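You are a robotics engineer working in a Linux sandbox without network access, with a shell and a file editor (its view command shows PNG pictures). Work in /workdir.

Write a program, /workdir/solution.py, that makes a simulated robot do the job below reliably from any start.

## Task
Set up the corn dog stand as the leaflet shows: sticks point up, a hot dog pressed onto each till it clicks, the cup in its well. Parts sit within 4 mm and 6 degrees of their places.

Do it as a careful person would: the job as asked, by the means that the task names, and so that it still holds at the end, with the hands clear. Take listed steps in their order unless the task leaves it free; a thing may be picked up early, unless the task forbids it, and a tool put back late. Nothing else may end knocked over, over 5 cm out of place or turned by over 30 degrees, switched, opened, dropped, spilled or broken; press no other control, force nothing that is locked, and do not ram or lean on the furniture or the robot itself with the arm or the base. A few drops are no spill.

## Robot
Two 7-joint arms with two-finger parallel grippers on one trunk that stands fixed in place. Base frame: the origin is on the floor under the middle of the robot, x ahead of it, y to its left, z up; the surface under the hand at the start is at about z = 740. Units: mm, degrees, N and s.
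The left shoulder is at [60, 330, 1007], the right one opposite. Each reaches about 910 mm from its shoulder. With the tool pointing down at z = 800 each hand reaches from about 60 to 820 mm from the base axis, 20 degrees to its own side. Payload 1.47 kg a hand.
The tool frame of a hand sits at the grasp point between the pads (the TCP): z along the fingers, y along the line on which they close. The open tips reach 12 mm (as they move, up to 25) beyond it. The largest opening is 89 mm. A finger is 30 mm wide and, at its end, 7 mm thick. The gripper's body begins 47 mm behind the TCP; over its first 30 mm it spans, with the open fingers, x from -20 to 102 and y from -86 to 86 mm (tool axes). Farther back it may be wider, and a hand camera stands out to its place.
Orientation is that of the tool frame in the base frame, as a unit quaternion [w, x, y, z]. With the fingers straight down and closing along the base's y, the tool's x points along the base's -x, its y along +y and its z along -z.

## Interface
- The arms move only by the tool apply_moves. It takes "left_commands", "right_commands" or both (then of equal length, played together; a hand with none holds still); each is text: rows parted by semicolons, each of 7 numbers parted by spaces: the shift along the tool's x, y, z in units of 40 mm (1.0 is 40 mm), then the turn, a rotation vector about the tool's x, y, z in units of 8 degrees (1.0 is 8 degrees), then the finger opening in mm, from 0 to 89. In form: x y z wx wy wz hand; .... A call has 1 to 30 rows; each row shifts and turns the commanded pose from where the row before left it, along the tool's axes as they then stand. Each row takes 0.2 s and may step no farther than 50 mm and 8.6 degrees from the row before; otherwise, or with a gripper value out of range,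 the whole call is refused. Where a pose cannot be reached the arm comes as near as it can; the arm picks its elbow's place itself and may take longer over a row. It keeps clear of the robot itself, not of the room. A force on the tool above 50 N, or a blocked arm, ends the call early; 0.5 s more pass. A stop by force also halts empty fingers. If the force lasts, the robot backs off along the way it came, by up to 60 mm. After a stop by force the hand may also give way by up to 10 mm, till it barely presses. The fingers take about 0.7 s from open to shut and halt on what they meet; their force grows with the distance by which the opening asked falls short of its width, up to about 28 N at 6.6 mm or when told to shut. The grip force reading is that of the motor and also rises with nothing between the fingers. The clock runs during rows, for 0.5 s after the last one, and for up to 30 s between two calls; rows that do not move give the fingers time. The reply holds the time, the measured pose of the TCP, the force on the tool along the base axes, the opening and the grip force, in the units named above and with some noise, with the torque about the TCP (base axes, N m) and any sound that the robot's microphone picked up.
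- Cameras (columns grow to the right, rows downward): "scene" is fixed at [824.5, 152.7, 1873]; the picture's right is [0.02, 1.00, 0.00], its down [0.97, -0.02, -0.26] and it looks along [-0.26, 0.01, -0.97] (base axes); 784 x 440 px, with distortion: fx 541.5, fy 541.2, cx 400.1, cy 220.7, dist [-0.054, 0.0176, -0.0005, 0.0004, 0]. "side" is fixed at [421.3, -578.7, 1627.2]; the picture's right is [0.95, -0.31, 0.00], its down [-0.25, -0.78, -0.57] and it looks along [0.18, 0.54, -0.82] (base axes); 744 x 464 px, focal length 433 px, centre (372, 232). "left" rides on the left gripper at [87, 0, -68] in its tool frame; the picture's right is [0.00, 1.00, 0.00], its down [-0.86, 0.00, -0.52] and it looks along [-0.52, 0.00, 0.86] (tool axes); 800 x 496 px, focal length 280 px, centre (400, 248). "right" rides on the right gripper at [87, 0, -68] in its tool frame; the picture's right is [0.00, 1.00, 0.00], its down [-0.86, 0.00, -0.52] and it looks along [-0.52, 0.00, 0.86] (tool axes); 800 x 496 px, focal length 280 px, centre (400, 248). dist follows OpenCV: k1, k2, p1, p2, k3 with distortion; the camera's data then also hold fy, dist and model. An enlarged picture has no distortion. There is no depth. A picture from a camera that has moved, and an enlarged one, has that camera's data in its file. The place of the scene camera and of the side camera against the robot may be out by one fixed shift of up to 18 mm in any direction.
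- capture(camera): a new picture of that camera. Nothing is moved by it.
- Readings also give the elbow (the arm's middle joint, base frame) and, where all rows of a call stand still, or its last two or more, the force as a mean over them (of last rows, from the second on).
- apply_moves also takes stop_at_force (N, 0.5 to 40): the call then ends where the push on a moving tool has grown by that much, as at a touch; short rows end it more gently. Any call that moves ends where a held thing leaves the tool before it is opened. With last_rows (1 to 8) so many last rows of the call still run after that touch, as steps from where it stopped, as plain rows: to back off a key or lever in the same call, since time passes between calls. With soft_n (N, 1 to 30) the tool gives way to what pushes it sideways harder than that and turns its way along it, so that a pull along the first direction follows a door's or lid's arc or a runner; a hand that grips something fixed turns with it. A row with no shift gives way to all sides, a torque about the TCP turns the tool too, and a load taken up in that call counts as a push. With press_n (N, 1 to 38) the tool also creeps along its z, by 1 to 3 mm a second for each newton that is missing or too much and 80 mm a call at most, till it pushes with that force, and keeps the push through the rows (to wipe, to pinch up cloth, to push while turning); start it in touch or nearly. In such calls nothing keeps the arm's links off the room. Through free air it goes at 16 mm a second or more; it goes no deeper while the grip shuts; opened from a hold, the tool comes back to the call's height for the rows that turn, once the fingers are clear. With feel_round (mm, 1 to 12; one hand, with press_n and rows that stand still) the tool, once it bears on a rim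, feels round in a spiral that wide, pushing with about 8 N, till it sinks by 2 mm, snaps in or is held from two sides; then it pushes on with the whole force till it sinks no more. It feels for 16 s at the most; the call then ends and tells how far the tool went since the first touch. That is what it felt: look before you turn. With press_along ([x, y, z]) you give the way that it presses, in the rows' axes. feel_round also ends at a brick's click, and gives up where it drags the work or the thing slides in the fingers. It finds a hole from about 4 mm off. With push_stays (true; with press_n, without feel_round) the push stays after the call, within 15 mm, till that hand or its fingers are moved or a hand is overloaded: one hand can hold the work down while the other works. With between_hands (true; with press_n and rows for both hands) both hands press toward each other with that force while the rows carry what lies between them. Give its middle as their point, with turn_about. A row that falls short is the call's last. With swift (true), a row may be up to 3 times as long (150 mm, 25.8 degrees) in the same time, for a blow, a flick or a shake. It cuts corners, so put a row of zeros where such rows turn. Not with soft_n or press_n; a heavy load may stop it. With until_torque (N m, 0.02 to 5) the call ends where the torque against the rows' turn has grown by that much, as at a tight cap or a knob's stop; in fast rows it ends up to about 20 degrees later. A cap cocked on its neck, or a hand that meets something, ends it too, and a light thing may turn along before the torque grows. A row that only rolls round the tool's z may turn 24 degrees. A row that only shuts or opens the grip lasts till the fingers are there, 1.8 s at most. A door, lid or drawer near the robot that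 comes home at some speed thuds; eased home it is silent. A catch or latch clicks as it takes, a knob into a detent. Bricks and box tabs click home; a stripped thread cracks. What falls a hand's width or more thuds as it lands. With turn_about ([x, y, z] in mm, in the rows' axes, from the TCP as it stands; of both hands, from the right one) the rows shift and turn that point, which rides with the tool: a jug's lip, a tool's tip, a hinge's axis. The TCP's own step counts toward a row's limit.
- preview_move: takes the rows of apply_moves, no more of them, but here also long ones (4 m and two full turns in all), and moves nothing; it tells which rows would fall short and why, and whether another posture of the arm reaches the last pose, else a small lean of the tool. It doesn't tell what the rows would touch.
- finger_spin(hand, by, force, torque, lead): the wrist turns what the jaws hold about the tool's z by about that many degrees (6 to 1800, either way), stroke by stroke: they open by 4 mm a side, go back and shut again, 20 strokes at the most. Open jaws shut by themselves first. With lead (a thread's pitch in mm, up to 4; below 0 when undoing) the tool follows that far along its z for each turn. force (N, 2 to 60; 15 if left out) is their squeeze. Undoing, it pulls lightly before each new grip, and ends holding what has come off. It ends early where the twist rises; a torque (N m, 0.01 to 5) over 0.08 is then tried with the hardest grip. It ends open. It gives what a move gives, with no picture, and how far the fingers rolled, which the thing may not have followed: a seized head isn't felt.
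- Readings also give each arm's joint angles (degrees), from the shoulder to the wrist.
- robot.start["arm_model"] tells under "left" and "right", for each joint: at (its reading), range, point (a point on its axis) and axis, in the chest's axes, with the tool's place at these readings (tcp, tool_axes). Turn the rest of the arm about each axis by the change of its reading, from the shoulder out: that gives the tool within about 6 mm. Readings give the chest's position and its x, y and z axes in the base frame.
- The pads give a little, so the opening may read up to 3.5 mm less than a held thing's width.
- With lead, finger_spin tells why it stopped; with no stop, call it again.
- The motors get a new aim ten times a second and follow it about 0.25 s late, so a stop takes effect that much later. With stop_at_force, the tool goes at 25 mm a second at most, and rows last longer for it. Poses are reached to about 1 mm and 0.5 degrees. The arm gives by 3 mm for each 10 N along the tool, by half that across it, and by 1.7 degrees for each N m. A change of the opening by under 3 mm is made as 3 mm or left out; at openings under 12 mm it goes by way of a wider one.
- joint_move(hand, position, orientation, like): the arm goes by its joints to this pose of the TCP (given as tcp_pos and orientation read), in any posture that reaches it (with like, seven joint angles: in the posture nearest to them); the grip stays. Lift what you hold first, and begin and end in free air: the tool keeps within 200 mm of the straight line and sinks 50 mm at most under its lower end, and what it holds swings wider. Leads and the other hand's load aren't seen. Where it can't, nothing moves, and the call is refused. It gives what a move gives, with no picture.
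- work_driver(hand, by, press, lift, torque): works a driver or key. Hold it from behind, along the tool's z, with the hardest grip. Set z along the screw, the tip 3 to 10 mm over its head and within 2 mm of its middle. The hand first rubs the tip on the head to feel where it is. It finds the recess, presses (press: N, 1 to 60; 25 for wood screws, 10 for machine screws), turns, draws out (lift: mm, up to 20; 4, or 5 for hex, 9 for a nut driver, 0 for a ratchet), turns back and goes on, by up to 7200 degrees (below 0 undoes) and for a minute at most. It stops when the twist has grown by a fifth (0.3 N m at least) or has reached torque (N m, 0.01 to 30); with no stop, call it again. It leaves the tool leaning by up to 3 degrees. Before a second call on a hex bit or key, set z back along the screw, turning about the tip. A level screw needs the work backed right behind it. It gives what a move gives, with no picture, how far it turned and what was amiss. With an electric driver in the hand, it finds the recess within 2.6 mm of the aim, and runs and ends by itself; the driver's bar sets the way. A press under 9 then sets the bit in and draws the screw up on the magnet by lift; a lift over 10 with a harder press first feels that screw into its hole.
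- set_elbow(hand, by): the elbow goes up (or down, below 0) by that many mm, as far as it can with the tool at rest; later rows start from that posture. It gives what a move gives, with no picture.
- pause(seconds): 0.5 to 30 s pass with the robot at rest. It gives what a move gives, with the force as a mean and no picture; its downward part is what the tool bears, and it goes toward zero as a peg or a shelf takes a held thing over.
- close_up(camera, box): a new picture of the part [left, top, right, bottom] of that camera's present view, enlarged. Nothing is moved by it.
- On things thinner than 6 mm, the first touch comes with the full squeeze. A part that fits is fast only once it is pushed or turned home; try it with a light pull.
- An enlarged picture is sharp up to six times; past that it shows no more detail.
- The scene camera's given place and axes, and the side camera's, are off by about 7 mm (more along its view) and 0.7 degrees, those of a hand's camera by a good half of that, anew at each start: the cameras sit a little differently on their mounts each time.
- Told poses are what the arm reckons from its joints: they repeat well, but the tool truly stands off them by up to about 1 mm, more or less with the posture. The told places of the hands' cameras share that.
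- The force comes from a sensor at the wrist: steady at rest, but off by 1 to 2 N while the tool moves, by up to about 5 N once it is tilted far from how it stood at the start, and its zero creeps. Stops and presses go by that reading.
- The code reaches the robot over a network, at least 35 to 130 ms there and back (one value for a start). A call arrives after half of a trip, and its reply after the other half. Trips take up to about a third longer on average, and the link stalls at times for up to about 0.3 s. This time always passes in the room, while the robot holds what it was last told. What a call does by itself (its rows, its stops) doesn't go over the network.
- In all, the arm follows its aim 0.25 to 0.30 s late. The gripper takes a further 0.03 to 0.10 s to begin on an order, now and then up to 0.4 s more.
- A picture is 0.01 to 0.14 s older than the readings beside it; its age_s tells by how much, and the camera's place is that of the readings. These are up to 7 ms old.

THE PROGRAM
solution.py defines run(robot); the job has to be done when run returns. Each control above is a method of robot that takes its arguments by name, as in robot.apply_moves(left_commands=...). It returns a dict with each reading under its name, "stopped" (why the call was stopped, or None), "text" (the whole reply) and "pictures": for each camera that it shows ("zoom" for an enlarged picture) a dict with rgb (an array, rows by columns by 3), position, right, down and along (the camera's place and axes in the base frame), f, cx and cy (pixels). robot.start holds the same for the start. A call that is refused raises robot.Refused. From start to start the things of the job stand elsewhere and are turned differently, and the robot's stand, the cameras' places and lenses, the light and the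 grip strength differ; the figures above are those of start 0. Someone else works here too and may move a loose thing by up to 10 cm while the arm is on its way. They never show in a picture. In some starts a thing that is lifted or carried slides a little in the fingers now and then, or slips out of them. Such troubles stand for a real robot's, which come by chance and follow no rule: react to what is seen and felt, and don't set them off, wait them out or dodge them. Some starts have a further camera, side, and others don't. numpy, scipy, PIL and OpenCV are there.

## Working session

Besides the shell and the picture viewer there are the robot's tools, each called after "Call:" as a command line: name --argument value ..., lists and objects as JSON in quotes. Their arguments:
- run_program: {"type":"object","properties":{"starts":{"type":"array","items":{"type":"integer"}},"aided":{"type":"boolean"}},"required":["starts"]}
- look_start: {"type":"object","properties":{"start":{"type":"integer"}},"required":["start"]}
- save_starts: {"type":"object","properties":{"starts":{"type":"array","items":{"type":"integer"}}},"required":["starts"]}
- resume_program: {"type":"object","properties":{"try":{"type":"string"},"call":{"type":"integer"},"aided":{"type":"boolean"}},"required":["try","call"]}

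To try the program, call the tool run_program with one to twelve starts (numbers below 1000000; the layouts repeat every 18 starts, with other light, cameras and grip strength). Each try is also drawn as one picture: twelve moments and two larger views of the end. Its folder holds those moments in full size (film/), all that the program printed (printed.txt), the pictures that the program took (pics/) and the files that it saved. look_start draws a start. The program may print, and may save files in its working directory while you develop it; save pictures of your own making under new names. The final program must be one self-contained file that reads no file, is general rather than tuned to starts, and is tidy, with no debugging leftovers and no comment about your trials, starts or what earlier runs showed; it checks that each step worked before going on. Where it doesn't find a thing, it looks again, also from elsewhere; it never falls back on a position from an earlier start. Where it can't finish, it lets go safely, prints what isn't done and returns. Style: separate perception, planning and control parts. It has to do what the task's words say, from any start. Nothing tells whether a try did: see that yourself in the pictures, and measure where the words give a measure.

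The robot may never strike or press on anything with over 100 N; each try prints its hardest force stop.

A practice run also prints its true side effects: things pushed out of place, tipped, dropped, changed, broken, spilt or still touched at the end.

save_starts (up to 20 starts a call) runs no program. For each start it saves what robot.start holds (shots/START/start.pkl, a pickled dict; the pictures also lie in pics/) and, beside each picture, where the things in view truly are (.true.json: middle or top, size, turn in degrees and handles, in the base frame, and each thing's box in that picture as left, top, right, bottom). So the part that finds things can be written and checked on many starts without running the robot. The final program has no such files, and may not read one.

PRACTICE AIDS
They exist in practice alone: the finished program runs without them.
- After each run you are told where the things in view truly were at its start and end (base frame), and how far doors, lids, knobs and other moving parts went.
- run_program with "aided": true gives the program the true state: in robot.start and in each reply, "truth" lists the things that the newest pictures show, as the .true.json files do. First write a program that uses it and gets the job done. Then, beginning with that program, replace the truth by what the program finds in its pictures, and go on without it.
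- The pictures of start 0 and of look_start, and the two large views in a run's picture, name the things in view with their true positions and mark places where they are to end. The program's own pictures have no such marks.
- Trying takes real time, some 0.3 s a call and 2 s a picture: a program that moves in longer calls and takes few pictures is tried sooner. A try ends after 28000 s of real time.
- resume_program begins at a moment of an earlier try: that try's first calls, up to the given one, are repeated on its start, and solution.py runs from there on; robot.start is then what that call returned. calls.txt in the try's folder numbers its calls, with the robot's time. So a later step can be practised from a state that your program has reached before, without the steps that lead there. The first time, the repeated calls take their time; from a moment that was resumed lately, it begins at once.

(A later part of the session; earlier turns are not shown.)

```bash
cd /workdir && cat src/e_control.py src/f_job.py
```

```text
# ======================================================================================
# Control: the arms and the cameras
# ======================================================================================

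class Setback(Exception):
    """A step didn't work; the job looks at the table again and tries anew."""


class NoWay(Setback):
    """An arm can't get to a posture."""

    def __init__(self, hand, posture):
        super().__init__(f"the {hand} arm finds no way")
        self.posture = posture


Push = enum.Enum("Push", "CLICKED RESISTED MET_NOTHING")


class Arms:
    """Moves the hands and keeps their latest readings."""

    ROW_TURN = np.radians(5.0)
    GIVE = 1.2          # how far the aim has to go beyond a touch for each newton, at the most

    def __init__(self, robot):
        self.robot, self.readings = robot, dict(robot.start)
        chest = Pose(np.array(robot.start["chest position"], float), np.array(robot.start["chest axes"], float).T)
        self.models = {hand: ArmModel(robot.start["arm_model"][hand], chest) for hand in HANDS}
        self.opening = {hand: 89.0 for hand in HANDS}
        self.aim = {hand: self.pose(hand) for hand in HANDS}     # under load a hand stands off its aim
        self.clicks = 0

    def note(self, reply):
        self.readings.update(reply)
        self.clicks += any(sound in str(reply.get("heard")) for sound in ("snap", "click"))
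        return reply

    def pose(self, hand):
        w, x, y, z = self.readings[f"{hand}_orientation"]
        return Pose(np.array(self.readings[f"{hand}_tcp_pos"], float), Rotation.from_quat([x, y, z, w]).as_matrix())

    def posture(self, hand):
        return np.radians(self.readings[f"{hand}_joint angles"])

    def width(self, hand):
        return self.readings[f"{hand}_width"]

    def _rows(self, hand, steps, **options):
        rows = np.column_stack([steps[:, :3] / 40.0, np.degrees(steps[:, 3:]) / 8.0,
                                np.full(len(steps), self.opening[hand])])
        commands = ";".join(" ".join(f"{value:.5f}" for value in row) for row in rows)
        return self.note(self.robot.apply_moves(**{f"{hand}_commands": commands}, **options))

    def fingers(self, hand, opening):
        if opening != self.opening[hand]:
            self.opening[hand] = opening
            self._rows(hand, np.zeros((2, 6)))

    def move(self, hand, goal, step=12.0, stop_at=None, loaded=False):
        """Go straight to the goal, or till the push has grown by stop_at; True if the hand got there."""
        start = self.aim[hand] if loaded else self.pose(hand)
        shift, twist = goal.p - start.p, Rotation.from_matrix(start.R.T @ goal.R).as_rotvec()
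        count = int(np.clip(np.ceil(max(np.linalg.norm(shift) / step, np.linalg.norm(twist) / self.ROW_TURN)), 1, 30))
        steps = np.array([[*(shift @ start.R @ turn(twist * row / count)), *twist] for row in range(count)]) / count
        reply = self._rows(hand, steps, **({"stop_at_force": stop_at} if stop_at else {}))
        self.aim[hand] = self.pose(hand) if reply["stopped"] else goal
        return not reply["stopped"]

    def move_to_height(self, hand, z, **options):
        """Go straight up or down from where the hand is aimed."""
        return self.move(hand, self.aim[hand].shifted((z - self.aim[hand].p[2]) * UP), loaded=True, **options)

    def push_till_click(self, hand, seat, forces):
        """From a touch, push down past the seat with each of these forces in turn till a click is heard."""
        clicks = self.clicks
        for force in forces:
            depth = min(self.pose(hand).p[2], seat.p[2]) - self.GIVE * force
            went_on = self.move_to_height(hand, depth, step=2.0, stop_at=force)
            if self.clicks > clicks:
                return Push.CLICKED
            if went_on and self.readings[f"{hand}_force"][2] < 5.0:
                return Push.MET_NOTHING
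        return Push.RESISTED

    def swing(self, hand, posture, pose=None, splits=3):
        """Go by the joints to the posture; a move that is refused is made in two halves."""
        pose = pose or self.models[hand].pose(posture)
        x, y, z, w = Rotation.from_matrix(pose.R).as_quat().tolist()
        try:
            reply = self.note(self.robot.joint_move(hand=hand, position=pose.p.tolist(), orientation=[w, x, y, z],
                                                    like=np.degrees(posture).tolist()))
        except self.robot.Refused as refusal:
            if not splits:
                raise NoWay(hand, posture) from refusal
            self.swing(hand, (self.posture(hand) + posture) / 2, None, splits - 1)
            self.swing(hand, posture, pose, splits - 1)
            return
        self.aim[hand] = self.pose(hand)
        if reply["stopped"]:
            raise Setback(f"the {hand} arm was stopped on its way ({reply['stopped']})")


class Cameras:
    """Takes pictures, with the robot's own parts left out of them."""

    def __init__(self, robot, arms):
        self.robot, self.arms = robot, arms
        pictures = robot.start["pictures"]
        self.fixed = {name: told_pose(pictures[name]) for name in ("scene", "side") if name in pictures}
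        self.mounts = {hand: arms.pose(hand).inverse() @ told_pose(pictures[hand]) for hand in HANDS}
        self.calibrated = set()

    def look(self, camera):
        picture = self.arms.note(self.robot.capture(camera=camera))["pictures"][camera]
        pose = self.fixed.get(camera) or self.arms.pose(camera) @ self.mounts[camera]
        solids = []
        for hand in HANDS:
            centres, radii = hand_balls(self.arms.width(hand))
            margin = 0.5 if camera == hand and hand in self.calibrated else 5.0
            solids += list(ball_solids(self.arms.pose(hand).to_base(centres), radii + margin))
            if camera != hand:
                links, radii = self.arms.models[hand].link_balls(self.arms.posture(hand))
                solids += list(ball_solids(links[0], radii))
        return View(picture, pose).without(*solids)


# ======================================================================================
# The job
# ======================================================================================

PARKED = np.radians([-42.4, -14.7, -3.1, 115.0, -0.8, 79.5, 134.9])    # either arm, out at its own side
HAND_FOR = {STICK: "left", HOT_DOG: "right", CUP: "right"}
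TRIES = 6
TAPS = [(0.0, 0.0), (1.6, 0.0), (-1.6, 0.0), (0.0, 1.4), (0.0, -1.4), (3.4, 0.0), (-3.4, 0.0)]   # ahead, aside


class Unfinished(Exception):
    """The job can't be brought to its end."""


def oblique(direction, tilt):
    """The way down, tilted by so many degrees toward this level direction."""
    return np.sin(np.radians(tilt)) * unit(level(direction)) - np.cos(np.radians(tilt)) * UP


def looking(ways, weight=6.0, upright=None):
    """A cost for a camera that looks none of these ways, or shows the upright direction across its picture."""
    def cost_of(camera):
        askew = 0.0 if upright is None else 1.5 * (camera.R[:, 0] @ upright) ** 2
        return weight * min(angle_between(camera.R[:, 2], way) for way in ways) ** 2 + askew

    return cost_of


def same_rod(rod, other):
    offset = rod.middle - other.middle
    return (np.linalg.norm(np.cross(offset, other.axis)) < 14.0 and np.linalg.norm(offset) < 60.0
            and abs(rod.axis @ other.axis) > 0.97)


def aligned(seen, known):
    """The seen pose of an oblong thing, turned end for end if that is nearer to its known pose."""
    return slid(seen, [0.0, 0.0, 0.0, np.pi]) if known and seen.R[:, 0] @ known.R[:, 0] < 0 else seen


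def is_elsewhere(seen, known):
    """Does a rough look show a thing away from where it was known to be?"""
    return not known or np.linalg.norm(seen.p - known.p) > 16.0 or turn_between(aligned(seen, known).R, known.R) > 0.1


class Workplace:
    """The robot at its table: gets about, and finds out where things are."""

    def __init__(self, robot):
        self.arms = Arms(robot)
        self.cameras = Cameras(robot, self.arms)
        self.scene = Scene(doubt=150.0)
        self.planner = Planner(self.scene, self.arms.models, self.arms.posture)
        self.loads = {}            # hand -> the part in it, in its tool frame
        self.examined = {"stand"}  # what is known from close by: "block", "stand", the kinds of loose parts
        self.pressed = set()       # the places of the hot dogs that are pressed home

    # ---- getting about ------------------------------------------------------------

    def travel(self, hand, posture, pose=None):
        """Bring the arm to the posture through free air; an empty hand may go by way of its parking place."""
        def path_to(goal):
            return self.planner.path(hand, goal, self.arms.width(hand), self.loads.get(hand))

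        try:
            path = path_to(posture)
            if path is None and hand not in self.loads:
                for step in path_to(PARKED) or []:
                    self.arms.swing(hand, step)
                path = path_to(posture)
            if path is None:
                raise NoWay(hand, posture)
            for step in path[:-1]:
                self.arms.swing(hand, step)
            self.arms.swing(hand, path[-1], pose)
        except NoWay as no_way:
            if np.abs(no_way.posture - PARKED).max() > 0.3:
                self.planner.shun(hand, no_way.posture)
            raise

    def begin(self, hand, plan):
        """Bring the hand to the start of the stroke that plan gives, planning anew if there is no way there."""
        for _ in range(3):
            stroke = plan()
            with contextlib.suppress(NoWay):
                if stroke:
                    self.travel(hand, stroke.posture, stroke.poses[0])
                return stroke
        return None

    def park(self, *hands):
        for hand in hands:
            parked = self.arms.models[hand].pose(PARKED)
            if hand not in self.loads and np.linalg.norm(self.arms.pose(hand).p - parked.p) > 15.0:
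                self.travel(hand, PARKED)

    def look_at(self, hand, target, distance, cost_of):
        """A view of the target by the camera of this empty hand."""
        self.park(other_hand(hand))
        mount = self.cameras.mounts[hand]
        if not self.begin(hand, lambda: self.planner.viewpoint(hand, mount, target, distance, cost_of)):
            raise Setback(f"the {hand} hand has nowhere to look from")
        self.arms.fingers(hand, 89.0)
        return self.cameras.look(hand)

    def nearest_hand(self, place, usual):
        far_over = place[1] * (1.0 if usual == "left" else -1.0) < -120.0
        return other_hand(usual) if far_over and other_hand(usual) in self.cameras.calibrated else usual

    def among_parts(self, view, but=None):
        """The view, with the known parts hiding what lies behind them."""
        return view.among([part for part in self.scene.parts() if part is not but]
                          + [load.moved(self.arms.pose(hand)) for hand, load in self.loads.items()])

    # ---- the whole table ----------------------------------------------------------

    def overviews(self):
        """Views of the table: by the fixed cameras, then by each hand from several places."""
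        for camera in self.cameras.fixed:
            self.park(*HANDS)
            yield self.cameras.look(camera)
        for hand, side in zip(HANDS, (1.0, -1.0)):
            for x, y in ((600.0, 100.0), (520.0, 380.0), (780.0, 300.0)):
                yield self.look_at(hand, np.array([x, side * y, self.scene.table_z]), 420.0, looking([-UP], 3.0))

    def survey(self):
        """Find the leaflet, the block, the trays and the cup, and note what has been moved."""
        scene, missing = self.scene, {"leaflet", "block", STICK_REST, RIBBED_BOARD}
        for view in self.overviews():
            if "leaflet" in missing and (leaflet := find_leaflet(view, scene.table_z)):
                scene.leaflet = leaflet
                missing.remove("leaflet")
            if scene.leaflet:
                view = view.without(leaflet_solid(scene.leaflet, 5.0))
            if "block" in missing and (block := find_block(view, scene.table_z)):
                missing.remove("block")
                if is_elsewhere(block, scene.block):
                    scene.move_block(aligned(block, scene.block))
                    self.examined.discard("block")
            for kind, tray in TRAY_OF.items():
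                if tray in missing and (pose := find_tray(view, tray, scene.table_z)):
                    missing.remove(tray)
                    if is_elsewhere(pose, scene.trays.get(tray)):
                        scene.move_tray(tray, aligned(pose, scene.trays.get(tray)))
                        self.examined.discard(kind)
            if not missing:
                return self.spot_cup(view)
        raise Unfinished("not all of the leaflet, the block and the two trays can be found")

    def likely_cups(self, view):
        scene = self.scene
        return [cup for score, cup in find_cups(view, scene.table_z, 5)
                if score > 0.4 and not scene.on_block(cup.foot) and not scene.tray_under(cup.foot)]

    def spot_cup(self, view):
        cups, known = self.likely_cups(view), self.scene.loose_of(CUP)
        if cups and self.scene.vacant(CUP) and not any(a.distance_to(b) < 16.0 for a in cups for b in known):
            self.scene.set_loose(CUP, cups[:1])
            self.examined.discard(CUP)

    def get_bearings(self):
        """Survey the table, calibrate the cameras on the block, and measure the parts from close by."""
        self.survey()
        self.scene.doubt = min(self.scene.doubt, 35.0)
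        for hand, kinds in (("right", (HOT_DOG, CUP)), ("left", (STICK,))):
            if hand not in self.cameras.calibrated:
                self.calibrate(hand)
            self.examine(*kinds)
        self.park(*HANDS)
        for name in self.cameras.fixed:
            view = self.cameras.look(name)
            if block := find_block(view, self.scene.table_z):
                self.cameras.fixed[name] = calibrate_fixed_camera(view, block, self.scene)
        self.survey()
        self.scene.doubt = 0.0

    def calibrate(self, hand):
        """Find how the camera truly sits on the hand, and the block with it."""
        scene, told, views = self.scene, self.cameras.mounts[hand], []

        def sameness(camera):
            alike = sum(np.exp(-(turn_between(camera.R, view.pose.R) / 1.1) ** 2) for view in views)
            return 4.0 * alike + 4.0 * (1.0 + camera.R[2, 2])

        for _ in range(4):
            views.append(self.look_at(hand, scene.block.p, 260.0, sameness))
        rough_mount, support = calibrate_on_fingers(views, told, self.arms.width(hand))
        if support < 0.6:
            raise Setback(f"the {hand} camera doesn't show its fingers")
        views = [view.posed(view.pose @ told.inverse() @ rough_mount) for view in views]
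        rough = find_block(views[0], scene.table_z) or scene.block
        mount, block, support = max((calibrate_on_block(views, rough_mount, slid(rough, [0.0, 0.0, 0.0, yaw]), 10.0)
                                     for yaw in (0.0, np.pi)), key=lambda result: result[2])
        if abs(block.p[2] - rough.p[2]) < 5.0:      # the table's height as known is better than as measured
            mount, block, support = calibrate_on_block(views, rough_mount, aligned(rough, block), 0.02)
        if support < 0.75:
            raise Setback("the block isn't seen alike from all sides")
        scene.table_z = block.p[2] - BLOCK_SIZE[2]
        scene.move_block(block)
        self.examined.add("block")
        self.cameras.mounts[hand] = mount
        self.cameras.calibrated.add(hand)

    # ---- things from close by -----------------------------------------------------

    def examine(self, *things):
        """Measure the block, the stand or the loose parts of a kind from close by, unless that is done already."""
        ways = {"block": self.examine_block, "stand": self.examine_stand, CUP: self.examine_cup,
                STICK: lambda: self.examine_rods(STICK), HOT_DOG: lambda: self.examine_rods(HOT_DOG)}
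        for thing in things:
            if thing not in self.examined:
                ways[thing]()
                self.examined.add(thing)

    def examine_block(self):
        scene = self.scene
        view = self.look_at(self.nearest_hand(scene.block.p, "right"), scene.block.p, 330.0,
                            looking([-UP], 3.0, scene.block.R[:, 1]))
        scene.move_block(aligned(find_block(view, scene.table_z) or scene.block, scene.block))
        self.locate_block(view)

    def block_in(self, view):
        """Where this view shows the block, close to where it is thought to be; None if it isn't there."""
        scene = self.scene
        guess = scene.block.shifted((scene.table_z + BLOCK_SIZE[2] - scene.block.p[2]) * UP)
        block, support = measure_block(self.among_parts(view), guess, scene.vacant(STICK))
        return block if support > 0.55 else None

    def locate_block(self, view):
        """Put the block where the arm that took this view reckons it, so that its small errors cancel."""
        block = self.block_in(view)
        if block is None:
            self.examined.discard("block")
            raise Setback("the block isn't where it was")
        self.scene.move_block(block)

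    def tied_to_block(self, view):
        """The view, posed so that it shows the block just where it is thought to be."""
        block = self.block_in(view)
        return view.posed(self.scene.block @ block.inverse() @ view.pose) if block else view

    def examine_stand(self):
        """Look at the stand from two sides: note how its parts lean, and which of them aren't there."""
        self.examine("block")
        scene = self.scene
        along, across = scene.block.R[:, 0], scene.block.R[:, 1]
        views = [self.look_at(self.nearest_hand(scene.block.p, "right"), scene.block.p + 90.0 * UP, 300.0,
                              looking([oblique(way * (across + skew * along), 55) for way in (1, -1)]))
                 for skew in (0.7, -0.7)]
        self.locate_block(views[-1])
        views = [self.tied_to_block(view) for view in views]
        for kind, number in list(scene.stand):
            if kind is STICK and (HOT_DOG, number) in scene.stand:
                continue
            if found := self.measure_placed(kind, number, views):
                scene.stand[kind, number] = found
            elif (kind, number) in self.pressed:
                print("A hot dog that has clicked can't be made out on its stick.")
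            else:
                del scene.stand[kind, number]
                self.examined.discard(kind)

    def measure_placed(self, kind, number, views):
        """The part that these views show in this place of the stand, or None."""
        scene, goal = self.scene, self.scene.goal(kind, number)
        views = [self.among_parts(view, but=scene.stand.get((kind, number))) for view in views]
        if kind is CUP:
            return measure_cup(views, goal, 5.0, floor=scene.block.p[2] + 1.0)
        return measure_standing(views, goal, scene.block)

    def examine_cup(self):
        def guesses():
            yield from self.scene.loose_of(CUP)
            for view in self.overviews():
                yield from self.likely_cups(view.without(leaflet_solid(self.scene.leaflet, -15.0)))

        for guess in guesses():
            view = self.look_at(self.nearest_hand(guess.foot, "right"), guess.head, 200.0, looking([-UP], 3.0))
            for near in [cup for cup in self.likely_cups(view) if cup.distance_to(guess) < 130.0] + [guess]:
                if cup := measure_cup([view], near, 10.0):
                    return self.scene.set_loose(CUP, [cup])
        raise Unfinished("the cup can't be found standing on the table")

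    def examine_rods(self, kind):
        scene = self.scene
        found, strays = self.rods_on_tray(kind)
        further = (guess for view in self.overviews() for guess in self.likely_rods(view, kind, 0.25))
        guesses = itertools.chain(strays, further)
        while len(found) < len(scene.vacant(kind)) and (guess := next(guesses, None)):
            if not any(same_rod(guess, known) for known in found):
                rod = self.stray_rod(guess, found)
                if rod and not any(same_rod(rod, known) for known in found):
                    found.append(rod)
        scene.set_loose(kind, found)

    def likely_rods(self, view, kind, least):
        """What looks like a lying rod in this view, each put at the height at which it would rest."""
        scene, rods = self.scene, []
        standing = [part_solid(part, 4.0) for part in scene.stand.values()]
        view = view.without(leaflet_solid(scene.leaflet, 10.0), *standing)
        for score, rod in find_rods(view, kind, scene.table_z, scene.table_z + 18.0):
            rim_of_board = (kind is STICK and scene.tray_under(rod.middle) is RIBBED_BOARD
                            and np.abs(rod.axis @ scene.trays[RIBBED_BOARD].R).max() > 0.995)
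            if score > least and not rim_of_board:
                ray = rod.middle - view.pose.p
                rise = scene.resting_height(kind, rod.middle) - rod.middle[2]
                rods.append(Part(kind, rod.foot + ray * rise / ray[2], rod.axis))
        return rods

    def rods_on_tray(self, kind):
        """Measure the tray: the rods that lie in its notches, and what looks like others near by."""
        scene, tray = self.scene, TRAY_OF[kind]
        known = scene.trays[tray]
        hand = self.nearest_hand(known.p, HAND_FOR[kind])
        top = self.look_at(hand, known.p, 240.0, looking([-UP], upright=known.R[:, 1]))
        rough = find_tray(top.without(leaflet_solid(scene.leaflet, 10.0)), tray, scene.table_z)
        if rough is None:
            raise Setback(f"the tray with the {kind.name}s isn't where it was")
        scene.move_tray(tray, aligned(rough, known))
        guesses = sorted(self.likely_rods(top, kind, 0.3), key=lambda rod: np.linalg.norm(rod.middle - rough.p))
        bare = top.without(*(part_solid(guess, 5.0) for guess in guesses))
        scene.move_tray(tray, centred_on(measure_tray(bare, tray, scene.trays[tray]), guesses))
        views, rods, strays = [top], [], []
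        for guess in guesses:
            rod = scene.in_notch(guess) and (measure_lying(top, guess, 20.0)
                                             or measure_lying(top, guess.reversed(), 20.0))
            if not rod:
                strays.append(guess)
            elif not any(same_rod(rod, other) for other in rods):
                rods.append(self.with_foot_first(hand, rod, views))
        return rods, strays

    def stray_rod(self, guess, known):
        """A rod other than the known ones that lies near this guess; None if there is none."""
        scene, kind = self.scene, guess.kind
        hand = self.nearest_hand(guess.middle, HAND_FOR[kind])
        top = self.look_at(hand, guess.middle, 240.0, looking([-UP], upright=np.cross(UP, guess.axis)))
        near = [rod for rod in self.likely_rods(top, kind, 0.25)
                if np.linalg.norm(level(rod.middle - guess.middle)) < 110.0
                and not any(same_rod(rod, other) for other in known)]
        if not near:
            return None
        views, solids = [top], [part_solid(part, 2.0) for part in [*known, *scene.stand.values()]]
        sides = [oblique(turn(UP * yaw) @ near[0].axis, 45) for yaw in np.radians([55, 125, 235, 305])]
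        for _ in range(2):
            views.append(self.look_at(hand, near[0].middle, 220.0, looking(sides, 12.0)))
            if rod := measure_stray([top.without(*solids), views[-1].without(*solids)], near[0], scene.table_z):
                return self.with_foot_first(hand, scene.laid_to_rest(rod, top.pose.p), views)
            sides = sorted(sides, key=lambda way: way @ views[-1].pose.R[:, 2])[:3]
        return None

    def with_foot_first(self, hand, rod, views):
        """The rod with its blunt or bored end as the foot; adds views to the list till that end is plain."""
        evidence = sum(foot_evidence(view, rod) for view in views)
        for way in (1, -1):
            if abs(evidence) < 1.0:
                tilt, distance = (15, 170.0) if rod.kind is STICK else (58, 240.0)
                views.append(self.look_at(hand, rod.middle, distance, looking([oblique(way * rod.axis, tilt)], 20.0)))
                evidence += foot_evidence(views[-1], rod)
        rod = rod if evidence > 0 else rod.reversed()
        return measure_lying(views[0], rod, 12.0) or rod
```

```bash
cd /workdir && cat src/g_job2.py
```

```text
class Job(Workplace):
    """Sets the parts in, one by one, and checks each step."""

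    def do(self):
        self.persist(self.get_bearings)
        for _ in range(40):
            if not self.persist(self.do_next):
                return
        raise Unfinished("the parts don't stay in their places")

    def do_next(self):
        """Do the step that is due, the far places first; False if there is none."""
        self.examine("stand")
        for kind, number in self.scene.stand:
            if kind is HOT_DOG and (kind, number) not in self.pressed:
                self.press_home(number)
                return True
        for kind in (STICK, HOT_DOG, CUP):
            if vacant := self.scene.vacant(kind):
                shoulder = self.arms.models[HAND_FOR[kind]].points[0]
                self.set_in(kind, max(vacant, key=lambda n: np.linalg.norm(self.scene.goal(kind, n).foot - shoulder)))
                if not any(map(self.scene.vacant, PLACES)):
                    self.examined.discard("stand")      # the finished stand is looked over once more
                return True
        return False

    def persist(self, step, *arguments):
        """Do the step; after a setback, empty the hands, look at the table again and do it anew."""
        for attempt in range(TRIES):
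            try:
                if attempt:
                    self.empty_hands()
                    self.survey()
                return step(*arguments)
            except Setback as setback:
                print(f"Setback: {setback}.")
        raise Unfinished("a step failed again and again")

    def set_in(self, kind, number):
        """Bring a part of this kind to its place."""
        hand = self.fetch(kind, number)
        for attempt, ahead in enumerate((0.0, 2.0, -2.0)):
            stroke, view = self.bring_near(hand, number)
            found, steady = check_in_hand(view, self.held(hand), self.arms.pose(hand))
            if steady and not attempt:
                self.hold(hand, found)
            elif self.measure_load(hand, view) > 3.0:
                stroke, view = self.bring_near(hand, number)
            if kind is HOT_DOG:
                is_in = self.press_on(hand, number, stroke, view, ahead)
            else:
                is_in = self.lower_in(hand, number, stroke)
            if is_in:
                return
        self.examined.discard("stand")
        raise Setback(f"the {kind.name} doesn't go in")

    # ---- what the hands hold --------------------------------------------------------

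    def has_load(self, hand):
        width = 2 * self.loads[hand].kind.radius
        return abs(self.arms.width(hand) - width) < 1.2 + 0.12 * width

    def held(self, hand):
        """The part in this hand, in the base frame."""
        if not self.has_load(hand):
            raise Setback(f"the {self.loads[hand].kind.name} isn't in the fingers")
        return self.loads[hand].moved(self.arms.pose(hand))

    def hold(self, hand, part):
        self.loads[hand] = part.moved(self.arms.pose(hand).inverse())

    def let_go(self, hand, way_out):
        self.arms.fingers(hand, self.loads.pop(hand).kind.opening)
        self.arms.move(hand, self.arms.pose(hand).shifted(way_out))

    def empty_hands(self):
        """Put down what the hands hold; a part that was lost over its place counts as there till that is seen."""
        for hand, load in list(self.loads.items()):
            if self.has_load(hand):
                self.put_aside(hand)
                continue
            tool = self.arms.pose(hand)
            self.let_go(hand, -Planner.BACK_OFF * tool.R[:, 2])
            self.examined.discard(load.kind)
            for number in self.scene.vacant(load.kind):
                goal = self.scene.goal(load.kind, number)
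                if np.linalg.norm(level(tool.to_base(load.foot) - goal.foot)) < 20.0:
                    self.scene.stand[load.kind, number] = goal
                    self.examined.discard("stand")

    def put_aside(self, hand):
        """Put the held part down where it can be taken anew."""
        kind = self.loads[hand].kind
        self.park(other_hand(hand))
        stroke = self.begin(hand, lambda: self.planner.set_down(hand, self.loads[hand], None))
        if stroke is None:
            raise Unfinished(f"there is no place to put the {kind.name} down")
        _, above, down, away = stroke.poses
        self.arms.move(hand, above)
        if self.arms.move(hand, down.shifted(8.0 * UP), stop_at=4.0):
            self.arms.move(hand, down.shifted(-8.0 * (kind is CUP) * UP), 2.0, stop_at=3.0)
        part = self.held(hand)
        self.let_go(hand, away.p - down.p)
        self.scene.loose.append(Part(CUP, level(part.foot) + self.scene.table_z * UP, UP) if kind is CUP else part)
        self.examined.discard(kind)

    # ---- taking ---------------------------------------------------------------------

    def either_hand(self, kind, plan):
        """The hand for which plan gives the better stroke, and that stroke or None."""
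        usual = HAND_FOR[kind]
        self.park(other_hand(usual))
        stroke = plan(usual)
        if stroke is None or stroke.cost > 3.0:
            self.park(usual)
            other = plan(other_hand(usual))
            if other and (stroke is None or other.cost + 1.5 < stroke.cost):
                return other_hand(usual), other
        return usual, stroke

    def fetch(self, kind, number):
        """Take a part of this kind, by way of another place if need be; gives the hand that holds it."""
        for _ in range(3):
            self.examine("block", kind)
            hand, part, stroke, direct = self.choose(kind, self.scene.goal(kind, number))
            self.take(hand, part, stroke)
            if direct:
                return hand
            self.put_aside(hand)
        raise Setback(f"the {kind.name} can't be taken so that it can be set in")

    def choose(self, kind, goal):
        """A hand, a part, the stroke that takes it, and whether that hand can also set it in."""
        scene = self.scene
        parts = sorted(scene.loose_of(kind), key=lambda part: (scene.in_notch(part), part.middle[0]))
        if not parts:
            self.examined.discard(kind)
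            raise Setback(f"no loose {kind.name} is to be seen")
        for target, part in itertools.product((goal, None), parts):
            hand, stroke = self.either_hand(kind, lambda hand: self.planner.transfer(hand, part, target))
            if stroke:
                return hand, part, stroke, target is goal
        raise Unfinished(f"neither hand can take a {kind.name}")

    def take(self, hand, part, stroke):
        arms, kind = self.arms, part.kind
        self.park(other_hand(hand))
        arms.fingers(hand, 89.0 if kind is CUP else kind.opening)
        self.travel(hand, stroke.posture, stroke.poses[0])
        view = self.cameras.look(hand)
        self.examined.discard(kind)      # till the part is safely in the fingers
        found = measure_cup([view], part, 5.0) if kind is CUP else measure_lying(view, part, 5.0)
        if not found or found.distance_to(part) > 6.0:
            raise Setback(f"the {kind.name} isn't where it was")
        hover, grasp, lifted = (part.motion_to(found) @ pose for pose in stroke.poses)
        arms.move(hand, hover)
        if not arms.move(hand, grasp, stop_at=4.0) and np.linalg.norm(arms.pose(hand).p - grasp.p) > 5.5:
            arms.move(hand, hover)
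            raise Setback(f"the fingers met something on their way to the {kind.name}")
        arms.fingers(hand, 0.0)
        self.hold(hand, found.gripped(arms.pose(hand)))
        if not self.has_load(hand):
            self.let_go(hand, hover.p - grasp.p)
            raise Setback(f"the fingers missed the {kind.name}")
        self.examined.add(kind)
        self.scene.loose.remove(part)
        self.hold(hand, check_in_hand(self.cameras.look(hand), self.held(hand), arms.pose(hand))[0])
        arms.move(hand, lifted)
        self.held(hand)

    # ---- carrying -------------------------------------------------------------------

    def bring_near(self, hand, number):
        """Carry the held part near to its place: the stroke that sets it in, and the view from there."""
        load = self.loads[hand]
        stroke = self.begin(hand, lambda: self.planner.set_down(hand, load, self.scene.goal(load.kind, number)))
        if stroke is None:
            raise Setback(f"the {load.kind.name} can't be set in as it is held")
        view = self.cameras.look(hand)
        self.locate_block(view)
        return stroke, view

    def measure_load(self, hand, own_view):
        """Let the other hand look from the side at how the part sits in this one; gives how far it has moved."""
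        tool, part, helper = self.arms.pose(hand), self.held(hand), other_hand(hand)
        side_view = self.look_at(helper, part.at(50.0), 230.0,
                                 looking([oblique(way * tool.R[:, 1], 70) for way in (1, -1)]))
        self.park(helper)
        side_view = self.tied_to_block(side_view).among(self.scene.parts())
        if part.kind is STICK:      # it isn't to be mistaken for one that stands behind it
            side_view = side_view.without(*(part_solid(other, 1.5) for other in self.scene.stand.values()))
        found = measure_in_hand(own_view, side_view, part, tool)
        if found is None:
            raise Setback(f"the {part.kind.name} can't be made out in the fingers")
        self.hold(hand, found)
        return found.distance_to(part)

    # ---- setting in -----------------------------------------------------------------

    def lower_in(self, hand, number, stroke):
        """Lower the stick into its hole, or the cup into its well, feeling for the opening; True if it is in."""
        arms, kind = self.arms, self.loads[hand].kind
        goal, depth, direction = self.scene.goal(kind, number), ENGAGEMENT[kind], facing(stroke.poses[2])
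        seated = pose_for(self.loads[hand], goal, direction)
        for ahead, aside in TAPS:
            trial = seated.shifted(ahead * direction + aside * np.cross(UP, direction))
            touched = (arms.move(hand, trial.shifted((depth + 5.0) * UP), 5.0, stop_at=4.0)
                       and not arms.move(hand, trial.shifted(-12.0 * UP), 2.5, stop_at=5.0))
            if touched and self.held(hand).foot[2] < goal.foot[2] + depth - 15.0:
                self.let_go(hand, stroke.poses[3].p - stroke.poses[2].p)
                self.confirm(hand, kind, number)
                return True
            arms.move_to_height(hand, seated.p[2] + depth + (12.0 if touched else 20.0))
            if not touched:
                break
        return False

    def confirm(self, hand, kind, number):
        """See that the part that was let go stands in its place; if that isn't plain, the stand is looked over."""
        found = self.measure_placed(kind, number, [self.cameras.look(hand)])
        self.scene.stand[kind, number] = found or self.scene.goal(kind, number)
        if not found:
            self.examined.discard("stand")

    def press_on(self, hand, number, stroke, near_view, ahead):
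        """Slip the hot dog over its stick's point and press it down; True if it is on the stick."""
        arms, scene, load = self.arms, self.scene, self.loads[hand]
        goal, stick, direction = scene.goal(HOT_DOG, number), scene.stand[STICK, number], facing(stroke.poses[2])
        seated = pose_for(load, goal, direction)
        above = seated.shifted((ENGAGEMENT[HOT_DOG] + 20.0) * UP)
        views = [self.among_parts(near_view, but=stick)]
        arms.move(hand, above)
        views.append(self.among_parts(self.cameras.look(hand), but=stick))
        stick = measure_standing(views, scene.goal(STICK, number), scene.block) or stick
        on_point = pose_for(load, Part(HOT_DOG, stick.head + ahead * direction, UP), direction)
        clicks = arms.clicks
        is_down = (arms.move(hand, on_point.shifted(8.0 * UP), 5.0, stop_at=3.0)
                   and arms.move(hand, on_point.shifted(-16.0 * UP), 4.0, stop_at=3.0)
                   and not arms.move(hand, seated.shifted(-10.0 * UP), 4.0, stop_at=4.0)
                   and self.held(hand).foot[2] < goal.foot[2] + 30.0)
        push = (Push.CLICKED if arms.clicks > clicks
                else arms.push_till_click(hand, seated, (20.0, 28.0)) if is_down else Push.MET_NOTHING)
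        if push is Push.MET_NOTHING:
            arms.move_to_height(hand, above.p[2])
            return False
        if push is Push.CLICKED:
            self.pressed.add((HOT_DOG, number))
        scene.stand[HOT_DOG, number] = goal
        arms.move(hand, seated.shifted((arms.pose(hand).p[2] + 1.5 - seated.p[2]) * UP), loaded=True)
        self.let_go(hand, stroke.poses[3].p - stroke.poses[2].p)
        return True

    def press_home(self, number):
        """Press on the top of a hot dog that is on its stick but hasn't clicked."""
        self.examine("block")
        arms, known = self.arms, self.scene.stand[HOT_DOG, number]
        hand, stroke = self.either_hand(HOT_DOG, lambda hand: self.planner.top_press(hand, known))
        if stroke is None:
            raise Unfinished("a hot dog that hasn't clicked is out of reach")
        self.park(other_hand(hand))
        arms.fingers(hand, 0.0)
        self.travel(hand, stroke.posture, stroke.poses[0])
        self.locate_block(self.cameras.look(hand))
        _, above, touch = (known.motion_to(self.scene.stand[HOT_DOG, number]) @ pose for pose in stroke.poses)
        arms.move(hand, above)
        touched = not arms.move(hand, touch.shifted(-12.0 * UP), 2.5, stop_at=4.0)
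        push = arms.push_till_click(hand, touch, (20.0, 28.0, 34.0)) if touched else Push.MET_NOTHING
        arms.move_to_height(hand, above.p[2])
        if push is Push.MET_NOTHING:
            self.examined.discard("stand")
            raise Setback("the fingers didn't come down on the hot dog")
        if push is Push.RESISTED:
            print("A hot dog is pressed down as hard as is safe, but no click was heard.")
        self.pressed.add((HOT_DOG, number))

    # ---- the end --------------------------------------------------------------------

    def withdraw(self):
        self.empty_hands()
        self.park(*HANDS)

    def undone(self):
        counts = [f"{len(self.scene.vacant(kind))} {kind.name}(s)" for kind in PLACES]
        unpressed = sum(place[0] is HOT_DOG and place not in self.pressed for place in self.scene.stand)
        return f"Not set in: {', '.join(counts)}; not pressed home: {unpressed} hot dog(s)"


def run(robot):
    job = Job(robot)
    try:
        job.do()
        print("The stand is set up.")
    except (Unfinished, robot.Refused) as reason:
        print(f"Not finished: {reason}. {job.undone()}.")
    try:
        job.withdraw()
    except (Setback, Unfinished, robot.Refused) as reason:
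        print(f"The hands couldn't be drawn clear: {reason}.")
```

```bash
cd /workdir && sed -n 72,215p src/d_plan2.py; cat src/c_plan.py
```

```text
    HOVER = 60.0            # from where a grasp is approached
    TOUCH_DOWN = 3.5        # how much lower the fingers are sent where they have to feel for the ground
    LIFT = 60.0
    BACK_OFF = 55.0

    def __init__(self, scene, models, posture_of):
        self.scene, self.models, self.posture_of = scene, models, posture_of
        self.shunned = {hand: [] for hand in HANDS}

    # ---- postures -----------------------------------------------------------------

    def shun(self, hand, posture):
        """Plan without this posture for as long as the other arm stands as it does now."""
        self.shunned[hand].append((posture, self.posture_of(other_hand(hand))))

    def _body_clearance(self, hand, postures, obstacles, opening=40.0, load=None):
        """The least gap of the arm to the room, and of arm and hand to the rest of the robot."""
        model, other = self.models[hand], other_hand(hand)
        links, link_radii = model.link_balls(postures)
        gap = obstacles.clearance(links[:, 3:], link_radii[3:])
        for shunned, beside in self.shunned[hand]:
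            if np.abs(beside - self.posture_of(other)).max() < 0.1:
                gap = np.minimum(gap, 3.0 * (np.degrees(np.abs(postures - shunned).max(1)) - 8.0))
        centres, radii = loaded_hand_balls(opening, load)
        bulky = (radii > 15) | (np.arange(len(radii)) % 6 == 0)
        centres, radii = centres[bulky], radii[bulky]
        tcp, axes, _, _ = model.forward(postures)
        gripper = tcp[:, None] + centres @ axes.transpose(0, 2, 1)
        their_links, their_radii = self.models[other].link_balls(self.posture_of(other))
        their_hand = self.models[other].pose(self.posture_of(other)).to_base([[0, 0, -30], [30, 0, -110]])
        theirs = np.vstack([their_links[0], their_hand])
        their_radii = np.append(their_radii, [90.0, 90.0])

        def gaps(a, a_radii, b, b_radii):
            distance = np.linalg.norm(a[:, :, None] - b[:, None], axis=3)
            return (distance - a_radii[:, None] - b_radii).min((1, 2))

        moving, moving_radii = np.hstack([links[:, 3:], gripper]), np.append(link_radii[3:], radii)
        return np.minimum.reduce([gap, gaps(moving, moving_radii, theirs[None], their_radii) - ARMS_APART,
                                  gaps(gripper, radii, links[:, :8], link_radii[:8]),
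                                  gaps(links[:, 8:], link_radii[8:], links[:, :3], link_radii[:3])])

    def best_stroke(self, hand, options, obstacles, near=None, limit=24):
        """Of (cost, poses, load) options, the cheapest that the arm can follow; None if none."""
        model = self.models[hand]
        options = sorted((option for option in options if all(map(model.may_reach, option[1]))),
                         key=lambda option: option[0])
        near = self.posture_of(hand) if near is None else near
        best = None
        for first in range(0, len(options), limit):
            batch = options[first:first + limit]
            if best and best.cost <= batch[0][0] + 0.5:
                break
            seeds = np.stack([np.vstack([near, model.seeds(poses[0], 13)]) for _, poses, _ in batch])
            count = seeds.shape[1]
            postures = seeds.reshape(-1, 7)
            worst, path = np.zeros(len(postures)), []
            for step in range(len(batch[0][1])):
                tcp = np.repeat([poses[step].p for _, poses, _ in batch], count, 0)
                axes = np.repeat([poses[step].R for _, poses, _ in batch], count, 0)
                postures, reached = model.solve(tcp, axes, postures, 10 if path else 25)
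                reached &= self._body_clearance(hand, postures, obstacles) > 5.0
                if path:
                    reached &= np.abs(postures - path[-1]).max(1) < np.radians(45)
                worst = np.maximum(worst, np.where(reached, model.strain(postures), np.inf))
                path.append(postures)
            costs = (np.repeat([cost for cost, _, _ in batch], count) + worst
                     + 0.04 * ((path[0] - near) ** 2).sum(1))
            index = int(np.argmin(costs))
            if costs[index] < (best.cost if best else np.inf):
                _, poses, load = batch[index // count]
                best = Stroke(costs[index], poses, path[0][index], load)
        return best

    # ---- looking ------------------------------------------------------------------

    def viewpoint(self, hand, mount, target, distance, cost_of):
        """A stroke to where the hand's camera sees the target; cost_of rates a pose of the camera."""
        to_tool, options = mount.inverse(), []
        for stretch, axes in itertools.product((1.0, 1.25), VIEW_AXES):
            camera = Pose(target - stretch * distance * (axes[:, 2] - 0.15 * axes[:, 1]), axes)
            tool = camera @ to_tool
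            if self.models[hand].may_reach(tool):
                options.append((cost_of(camera) + 3.0 * (stretch - 1.0), [tool], None))
        options = sorted(options, key=lambda option: option[0])[:500]
        obstacles = Obstacles(self.scene)
        gaps = obstacles.hand_clearance([poses[0] for _, poses, _ in options], 89.0) if options else []
        return self.best_stroke(hand, [option for option, gap in zip(options, gaps) if gap > 35.0], obstacles)

    # ---- moving a part to its goal ------------------------------------------------

    def transfer(self, hand, part, goal):
        """The stroke that takes the part so that it can be set down, with the cost of both; None if none."""
        best = None
        for rank, options in enumerate(self.grasps(part, anyhow=goal is None)):
            if best and best.cost < 0.25 * rank + 1.0:
                break
            take = self.best_stroke(hand, options, Obstacles(self.scene))
            if down := take and self.set_down(hand, take.load, goal, [part], take.posture):
                take.cost += 0.25 * rank + down.cost
                best = take if not best or take.cost < best.cost else best
        return best

    def grasps(self, part, anyhow):
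        """Batches of ways to take the part, the best first; anyhow, a rod may be held at any place and lean."""
        kind = part.kind
        if kind is CUP:
            return (self.cup_options(part, lean) for lean in np.radians(LEANS[CUP]))
        if not anyhow:
            return (self.take_options(part, part, lean, GRIP_DISTANCES[kind]) for lean in np.radians(LEANS[kind]))
        distances = kind.length * (0.5 + np.array([0.0, 0.13, -0.13, 0.26, -0.26, 0.39, -0.39]))
        return (self.take_options(part, faced, lean, distances)
                for lean in np.radians([30, 0, 55]) for faced in (part, part.reversed()))

    def set_down(self, hand, load, goal, without=(), near=None):
        """A stroke [near, above, down, away] that brings the held part to its goal.

        With no goal it brings it to a free place from which it is easily taken again.
        """
        obstacles = Obstacles(self.scene, without)
        if goal:
            options = self.seat_options(load, goal, obstacles)
        elif load.kind is CUP:
            options = [(cost + extra, poses, load) for extra, spot in self.free_spots(obstacles)
                       for cost, poses, _ in self.seat_options(load, Part(CUP, spot, UP), obstacles)]
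        else:
            options = self.notch_options(load, obstacles)
        return self.best_stroke(hand, options, obstacles, near)

    def top_press(self, hand, part):
        """A stroke [near, above, touch] by which the shut fingertips' lower edge comes down on a part's head."""
        obstacles, options = Obstacles(self.scene, without=[part]), []
        for lean, direction in itertools.product(np.radians([75, 60, 45]), self._directions()):
            axes = grasp_pose(part, direction, lean, 0.0, 0.0).R
            touch = Pose(part.head - axes @ [13.0, 0.0, finger_reach(0.0)], axes)
            above = touch.shifted(20.0 * UP)
            near = above.shifted(-110.0 * np.cos(lean) * direction)
            room = obstacles.hand_clearance([near, above, touch.shifted(-6.0 * UP)], 0.0).min()
            if room > 1.5:
                options.append((np.cos(lean) + cramped(room), [near, above, touch], None))
        return self.best_stroke(hand, options, obstacles)

    def _directions(self):
        """Level ways for the fingers to face."""

# ======================================================================================
# Planning: arm model, clearance, grasps and paths
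# ======================================================================================

JOINT_MARGIN = np.radians(7.0)
TRANSIT_CLEARANCE = 14.0
ARMS_APART = 30.0
ARM_STRETCH = 725.0


class ArmModel:
    """Forward and inverse kinematics of one arm, for many postures at once."""

    def __init__(self, model, chest):
        self.reference = np.radians(model["at"])
        self.low, self.high = np.radians(np.array(model["range"], float)).T
        self.points = chest.to_base(model["point"])
        self.axes = unit(np.array(model["axis"], float) @ chest.R.T)
        tool_axes = Rotation.from_matrix(np.array(model["tool_axes"], float).T).as_matrix()
        self.tool = chest @ Pose(np.array(model["tcp"], float), tool_axes)
        self.skew = np.cross(np.eye(3), self.axes[:, None, :])
        self._tabulate_postures()

    def _tabulate_postures(self):
        low = np.maximum(self.low, np.radians([-110, -40, -110, 35, -170, -90, -170]))
        high = np.minimum(self.high, np.radians([110, 95, 110, 165, 170, 150, 170]))
        postures = np.random.default_rng(0).uniform(low, high, (60000, 7))
        tcp, axes, joints, _ = self.forward(postures)
        useful = (tcp[:, 0] > 200) & (tcp[:, 2] > 650) & (axes[:, 2, 2] < 0.2) & (joints[:, 3, 2] > 1030)
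        self.table = postures[useful]
        self.table_keys = self._keys(tcp[useful], axes[useful])

    @staticmethod
    def _keys(tcp, axes):
        wrist = tcp - 240.0 * axes[:, :, 2]
        return np.hstack([wrist / 250.0, axes[:, :, 2], 0.6 * axes[:, :, 0]])

    def forward(self, postures):
        """TCP, tool axes, and a point and the direction of each joint's axis."""
        change = np.atleast_2d(postures) - self.reference
        count = len(change)
        axes, shift = np.tile(np.eye(3), (count, 1, 1)), np.zeros((count, 3))
        points, directions = np.empty((count, 7, 3)), np.empty((count, 7, 3))
        for j, skew in enumerate(self.skew):
            points[:, j] = axes @ self.points[j] + shift
            directions[:, j] = axes @ self.axes[j]
            angle = change[:, j, None, None]
            axes = axes @ (np.eye(3) + np.sin(angle) * skew + (1 - np.cos(angle)) * (skew @ skew))
            shift = points[:, j] - axes @ self.points[j]
        return axes @ self.tool.p + shift, axes @ self.tool.R, points, directions

    def pose(self, posture):
        tcp, axes, _, _ = self.forward(posture)
        return Pose(tcp[0], axes[0])

    def solve(self, tcp, axes, seeds, rounds=25, margin=JOINT_MARGIN):
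        """Postures near the seeds that reach the poses, and which of them truly do."""
        low, high = self.low + margin, self.high - margin
        postures = np.clip(np.atleast_2d(seeds), low, high)
        for remaining in range(rounds, -1, -1):
            at, now, points, directions = self.forward(postures)
            twist = Rotation.from_matrix(axes @ now.transpose(0, 2, 1)).as_rotvec()
            error = np.hstack([(tcp - at) / 250.0, twist])
            size = (error ** 2).sum(1)
            if remaining == 0 or size.max() < 1e-8:
                return postures, size < 1e-5
            jacobian = np.concatenate([np.cross(directions, at[:, None] - points) / 250.0, directions], 2)
            step = self._damped_step(jacobian, error, size)
            stuck = ((postures <= low) & (step < 0)) | ((postures >= high) & (step > 0))
            if stuck.any():
                step = self._damped_step(jacobian * ~stuck[:, :, None], error, size)
            step *= 0.5 / np.maximum(np.abs(step).max(1, keepdims=True), 0.5)
            postures = np.clip(postures + step, low, high)

    @staticmethod
    def _damped_step(jacobian, error, size):
        normal = jacobian.transpose(0, 2, 1) @ jacobian + (1e-4 + 0.05 * size)[:, None, None] * np.eye(6)
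        return (jacobian @ np.linalg.solve(normal, error[:, :, None]))[:, :, 0]

    def may_reach(self, pose):
        """A quick test: is the flange near enough to the shoulder?"""
        return np.linalg.norm(pose.p - 150.0 * pose.R[:, 2] - self.points[0]) < ARM_STRETCH

    def seeds(self, pose, count):
        distance = ((self.table_keys - self._keys(pose.p[None], pose.R[None])) ** 2).sum(1)
        return self.table[np.argpartition(distance, count)[:count]]

    def strain(self, postures):
        """How awkward postures are: near a joint's end, stretched, folded, wrist straight or elbow low."""
        degrees = np.degrees(postures)
        room = np.degrees(np.minimum(postures - self.low, self.high - postures))
        elbow_z = self.forward(postures)[2][:, 3, 2]
        return ((np.clip(22 - room, 0, None) ** 2).sum(1) / 250
                + np.clip(52 - degrees[:, 3], 0, None) ** 2 / 150
                + np.clip(degrees[:, 3] - 148, 0, None) ** 2 / 40
                + np.clip(25 - np.abs(degrees[:, 5]), 0, None) ** 2 / 300
                + np.clip(1200 - elbow_z, 0, None) ** 2 / 15000
                + np.clip(-degrees[:, 1] - 20, 0, None) ** 2 / 1000)

    def link_balls(self, postures):
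        """Balls that cover the arm from the shoulder to the wrist: centres and radii."""
        _, axes, points, directions = self.forward(postures)
        shoulder, elbow, wrist = points[:, 1], points[:, 3], points[:, 5]
        forearm = directions[:, 4] * np.sign(((elbow - wrist) * directions[:, 4]).sum(1))[:, None]
        centres = [shoulder - 200 * UP, shoulder - 100 * UP, shoulder, (shoulder + points[:, 2]) / 2,
                   points[:, 2], elbow]
        centres += [wrist + distance * forearm for distance in (300, 230, 160, 90, 0)]
        centres.append(points[:, 6] - 85 * axes[:, :, 2])
        return np.stack(centres, 1), np.array([70, 70, 90, 80, 75, 85, 62, 58, 58, 72, 72, 56], float)


def hand_balls(opening):
    """Balls that cover the gripper, in the tool frame; those of the bulky parts are generous."""
    tip, half = finger_reach(opening), opening / 2
    balls = []
    for side in (-1, 1):
        balls += [(x, side * (half + 3.5), tip - back, 3.5)
                  for x in (-11.5, -4, 4, 11.5) for back in (3.5, 10, 18, 27, 36)]
        balls += [(x, side * (half + 9.5), tip - back, 4.0) for x in (-4.5, 4.5) for back in (12, 20, 28, 36)]
        knuckle = np.array([half + 10, tip - 49])
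        corner = np.array([half + 45 - 0.11 * opening, tip - 67 - 0.17 * opening])
        balls += [(x, side * y, z, 8.5) for x in (-6, 6) for y, z in np.linspace(knuckle, corner, 5)]
    balls += [(x, y, -62, 21) for x in (-5, 11) for y in (-36, -18, 0, 18, 36)]
    balls += [(0, y, -90, 34) for y in (-27, 0, 27)]
    balls += [(0, y, z, 42) for y in (-16, 16) for z in (-120, -150)]
    balls += [(0, 0, z, 48) for z in (-185, -220)]
    balls += [(-45, y, z, 19) for y in (-6, 6) for z in (-88, -112)]
    balls += [(91, 0, -81, 27), (68, 0, -101, 13), (50, 0, -112, 13)]
    balls = np.array(balls, float)
    return balls[:, :3], balls[:, 3]


def part_balls(part):
    kind = part.kind
    inset = kind.radius * (0.3 if kind is CUP else 1.0)
    count = int(kind.length / max(kind.radius, 8.0)) + 1
    return part.at(np.linspace(inset, kind.length - inset, count)), np.full(count, kind.radius)


class Obstacles:
    """The table and what stands on it, as solids with a distance to any point."""

    def __init__(self, scene, without=()):
        self.table_z, self.doubt = scene.table_z, scene.doubt
        self.parts = [part for part in scene.parts() if not any(part is other for other in without)]
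        self.boxes = []
        if scene.block:
            self._add_box(scene.block, (0, 0, -BLOCK_SIZE[2] / 2), BLOCK_SIZE)
        for tray, pose in scene.trays.items():
            self._add_box(pose, (0, 0, tray.plate / 2), (tray.length, tray.width, tray.plate))
            for side in (-1, 1):
                self._add_box(pose, (0, side * tray.rail_offset, tray.rail_top / 2),
                              (tray.length, RAIL_WIDTH, tray.rail_top))
        if scene.leaflet:
            self._add_box(leaflet_face(scene.leaflet), (85, 0, 0), (200, LEAFLET_WIDTH + 30, LEAFLET_SLANT + 30))

    def _add_box(self, pose, centre, size):
        self.boxes.append((Pose(pose.to_base(centre), pose.R), np.array(size) / 2))

    def clearance(self, centres, radii):
        """For each set of balls (the last two axes of centres), its least gap to anything."""
        flat = centres.reshape(-1, 3)
        sizes = np.broadcast_to(radii, centres.shape[:-1]).ravel()
        gap = flat[:, 2] - self.table_z
        low = np.flatnonzero(gap - sizes < 340.0)
        gap[low] = np.minimum(gap[low], self.distances(flat[low])) - self.doubt
        return (gap - sizes).reshape(centres.shape[:-1]).min(-1)

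    def distances(self, points):
        """From each point to the nearest thing on the table."""
        nearest = np.full(len(points), np.inf)
        for pose, half in self.boxes:
            nearest = np.minimum(nearest, self._outside(np.abs(pose.to_local(points)) - half))
        for part in self.parts:
            offset = points - part.middle
            along = offset @ part.axis
            across = np.sqrt(np.maximum((offset ** 2).sum(1) - along ** 2, 0.0))
            beyond = np.column_stack([across - part.kind.radius, np.abs(along) - part.kind.length / 2])
            nearest = np.minimum(nearest, self._outside(beyond))
        return nearest

    @staticmethod
    def _outside(beyond):
        return np.sqrt((np.maximum(beyond, 0.0) ** 2).sum(1)) + np.minimum(beyond.max(1), 0.0)

    def hand_clearance(self, poses, opening, load=None):
        """The least gap of the gripper, and of the part that it holds, at each pose."""
        centres, radii = loaded_hand_balls(opening, load)
        return self.clearance(np.stack([pose.to_base(centres) for pose in poses]), radii)


def loaded_hand_balls(opening, load):
    balls = [hand_balls(opening)] + ([part_balls(load)] if load else [])
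    return np.vstack([b[0] for b in balls]), np.concatenate([b[1] for b in balls])
```

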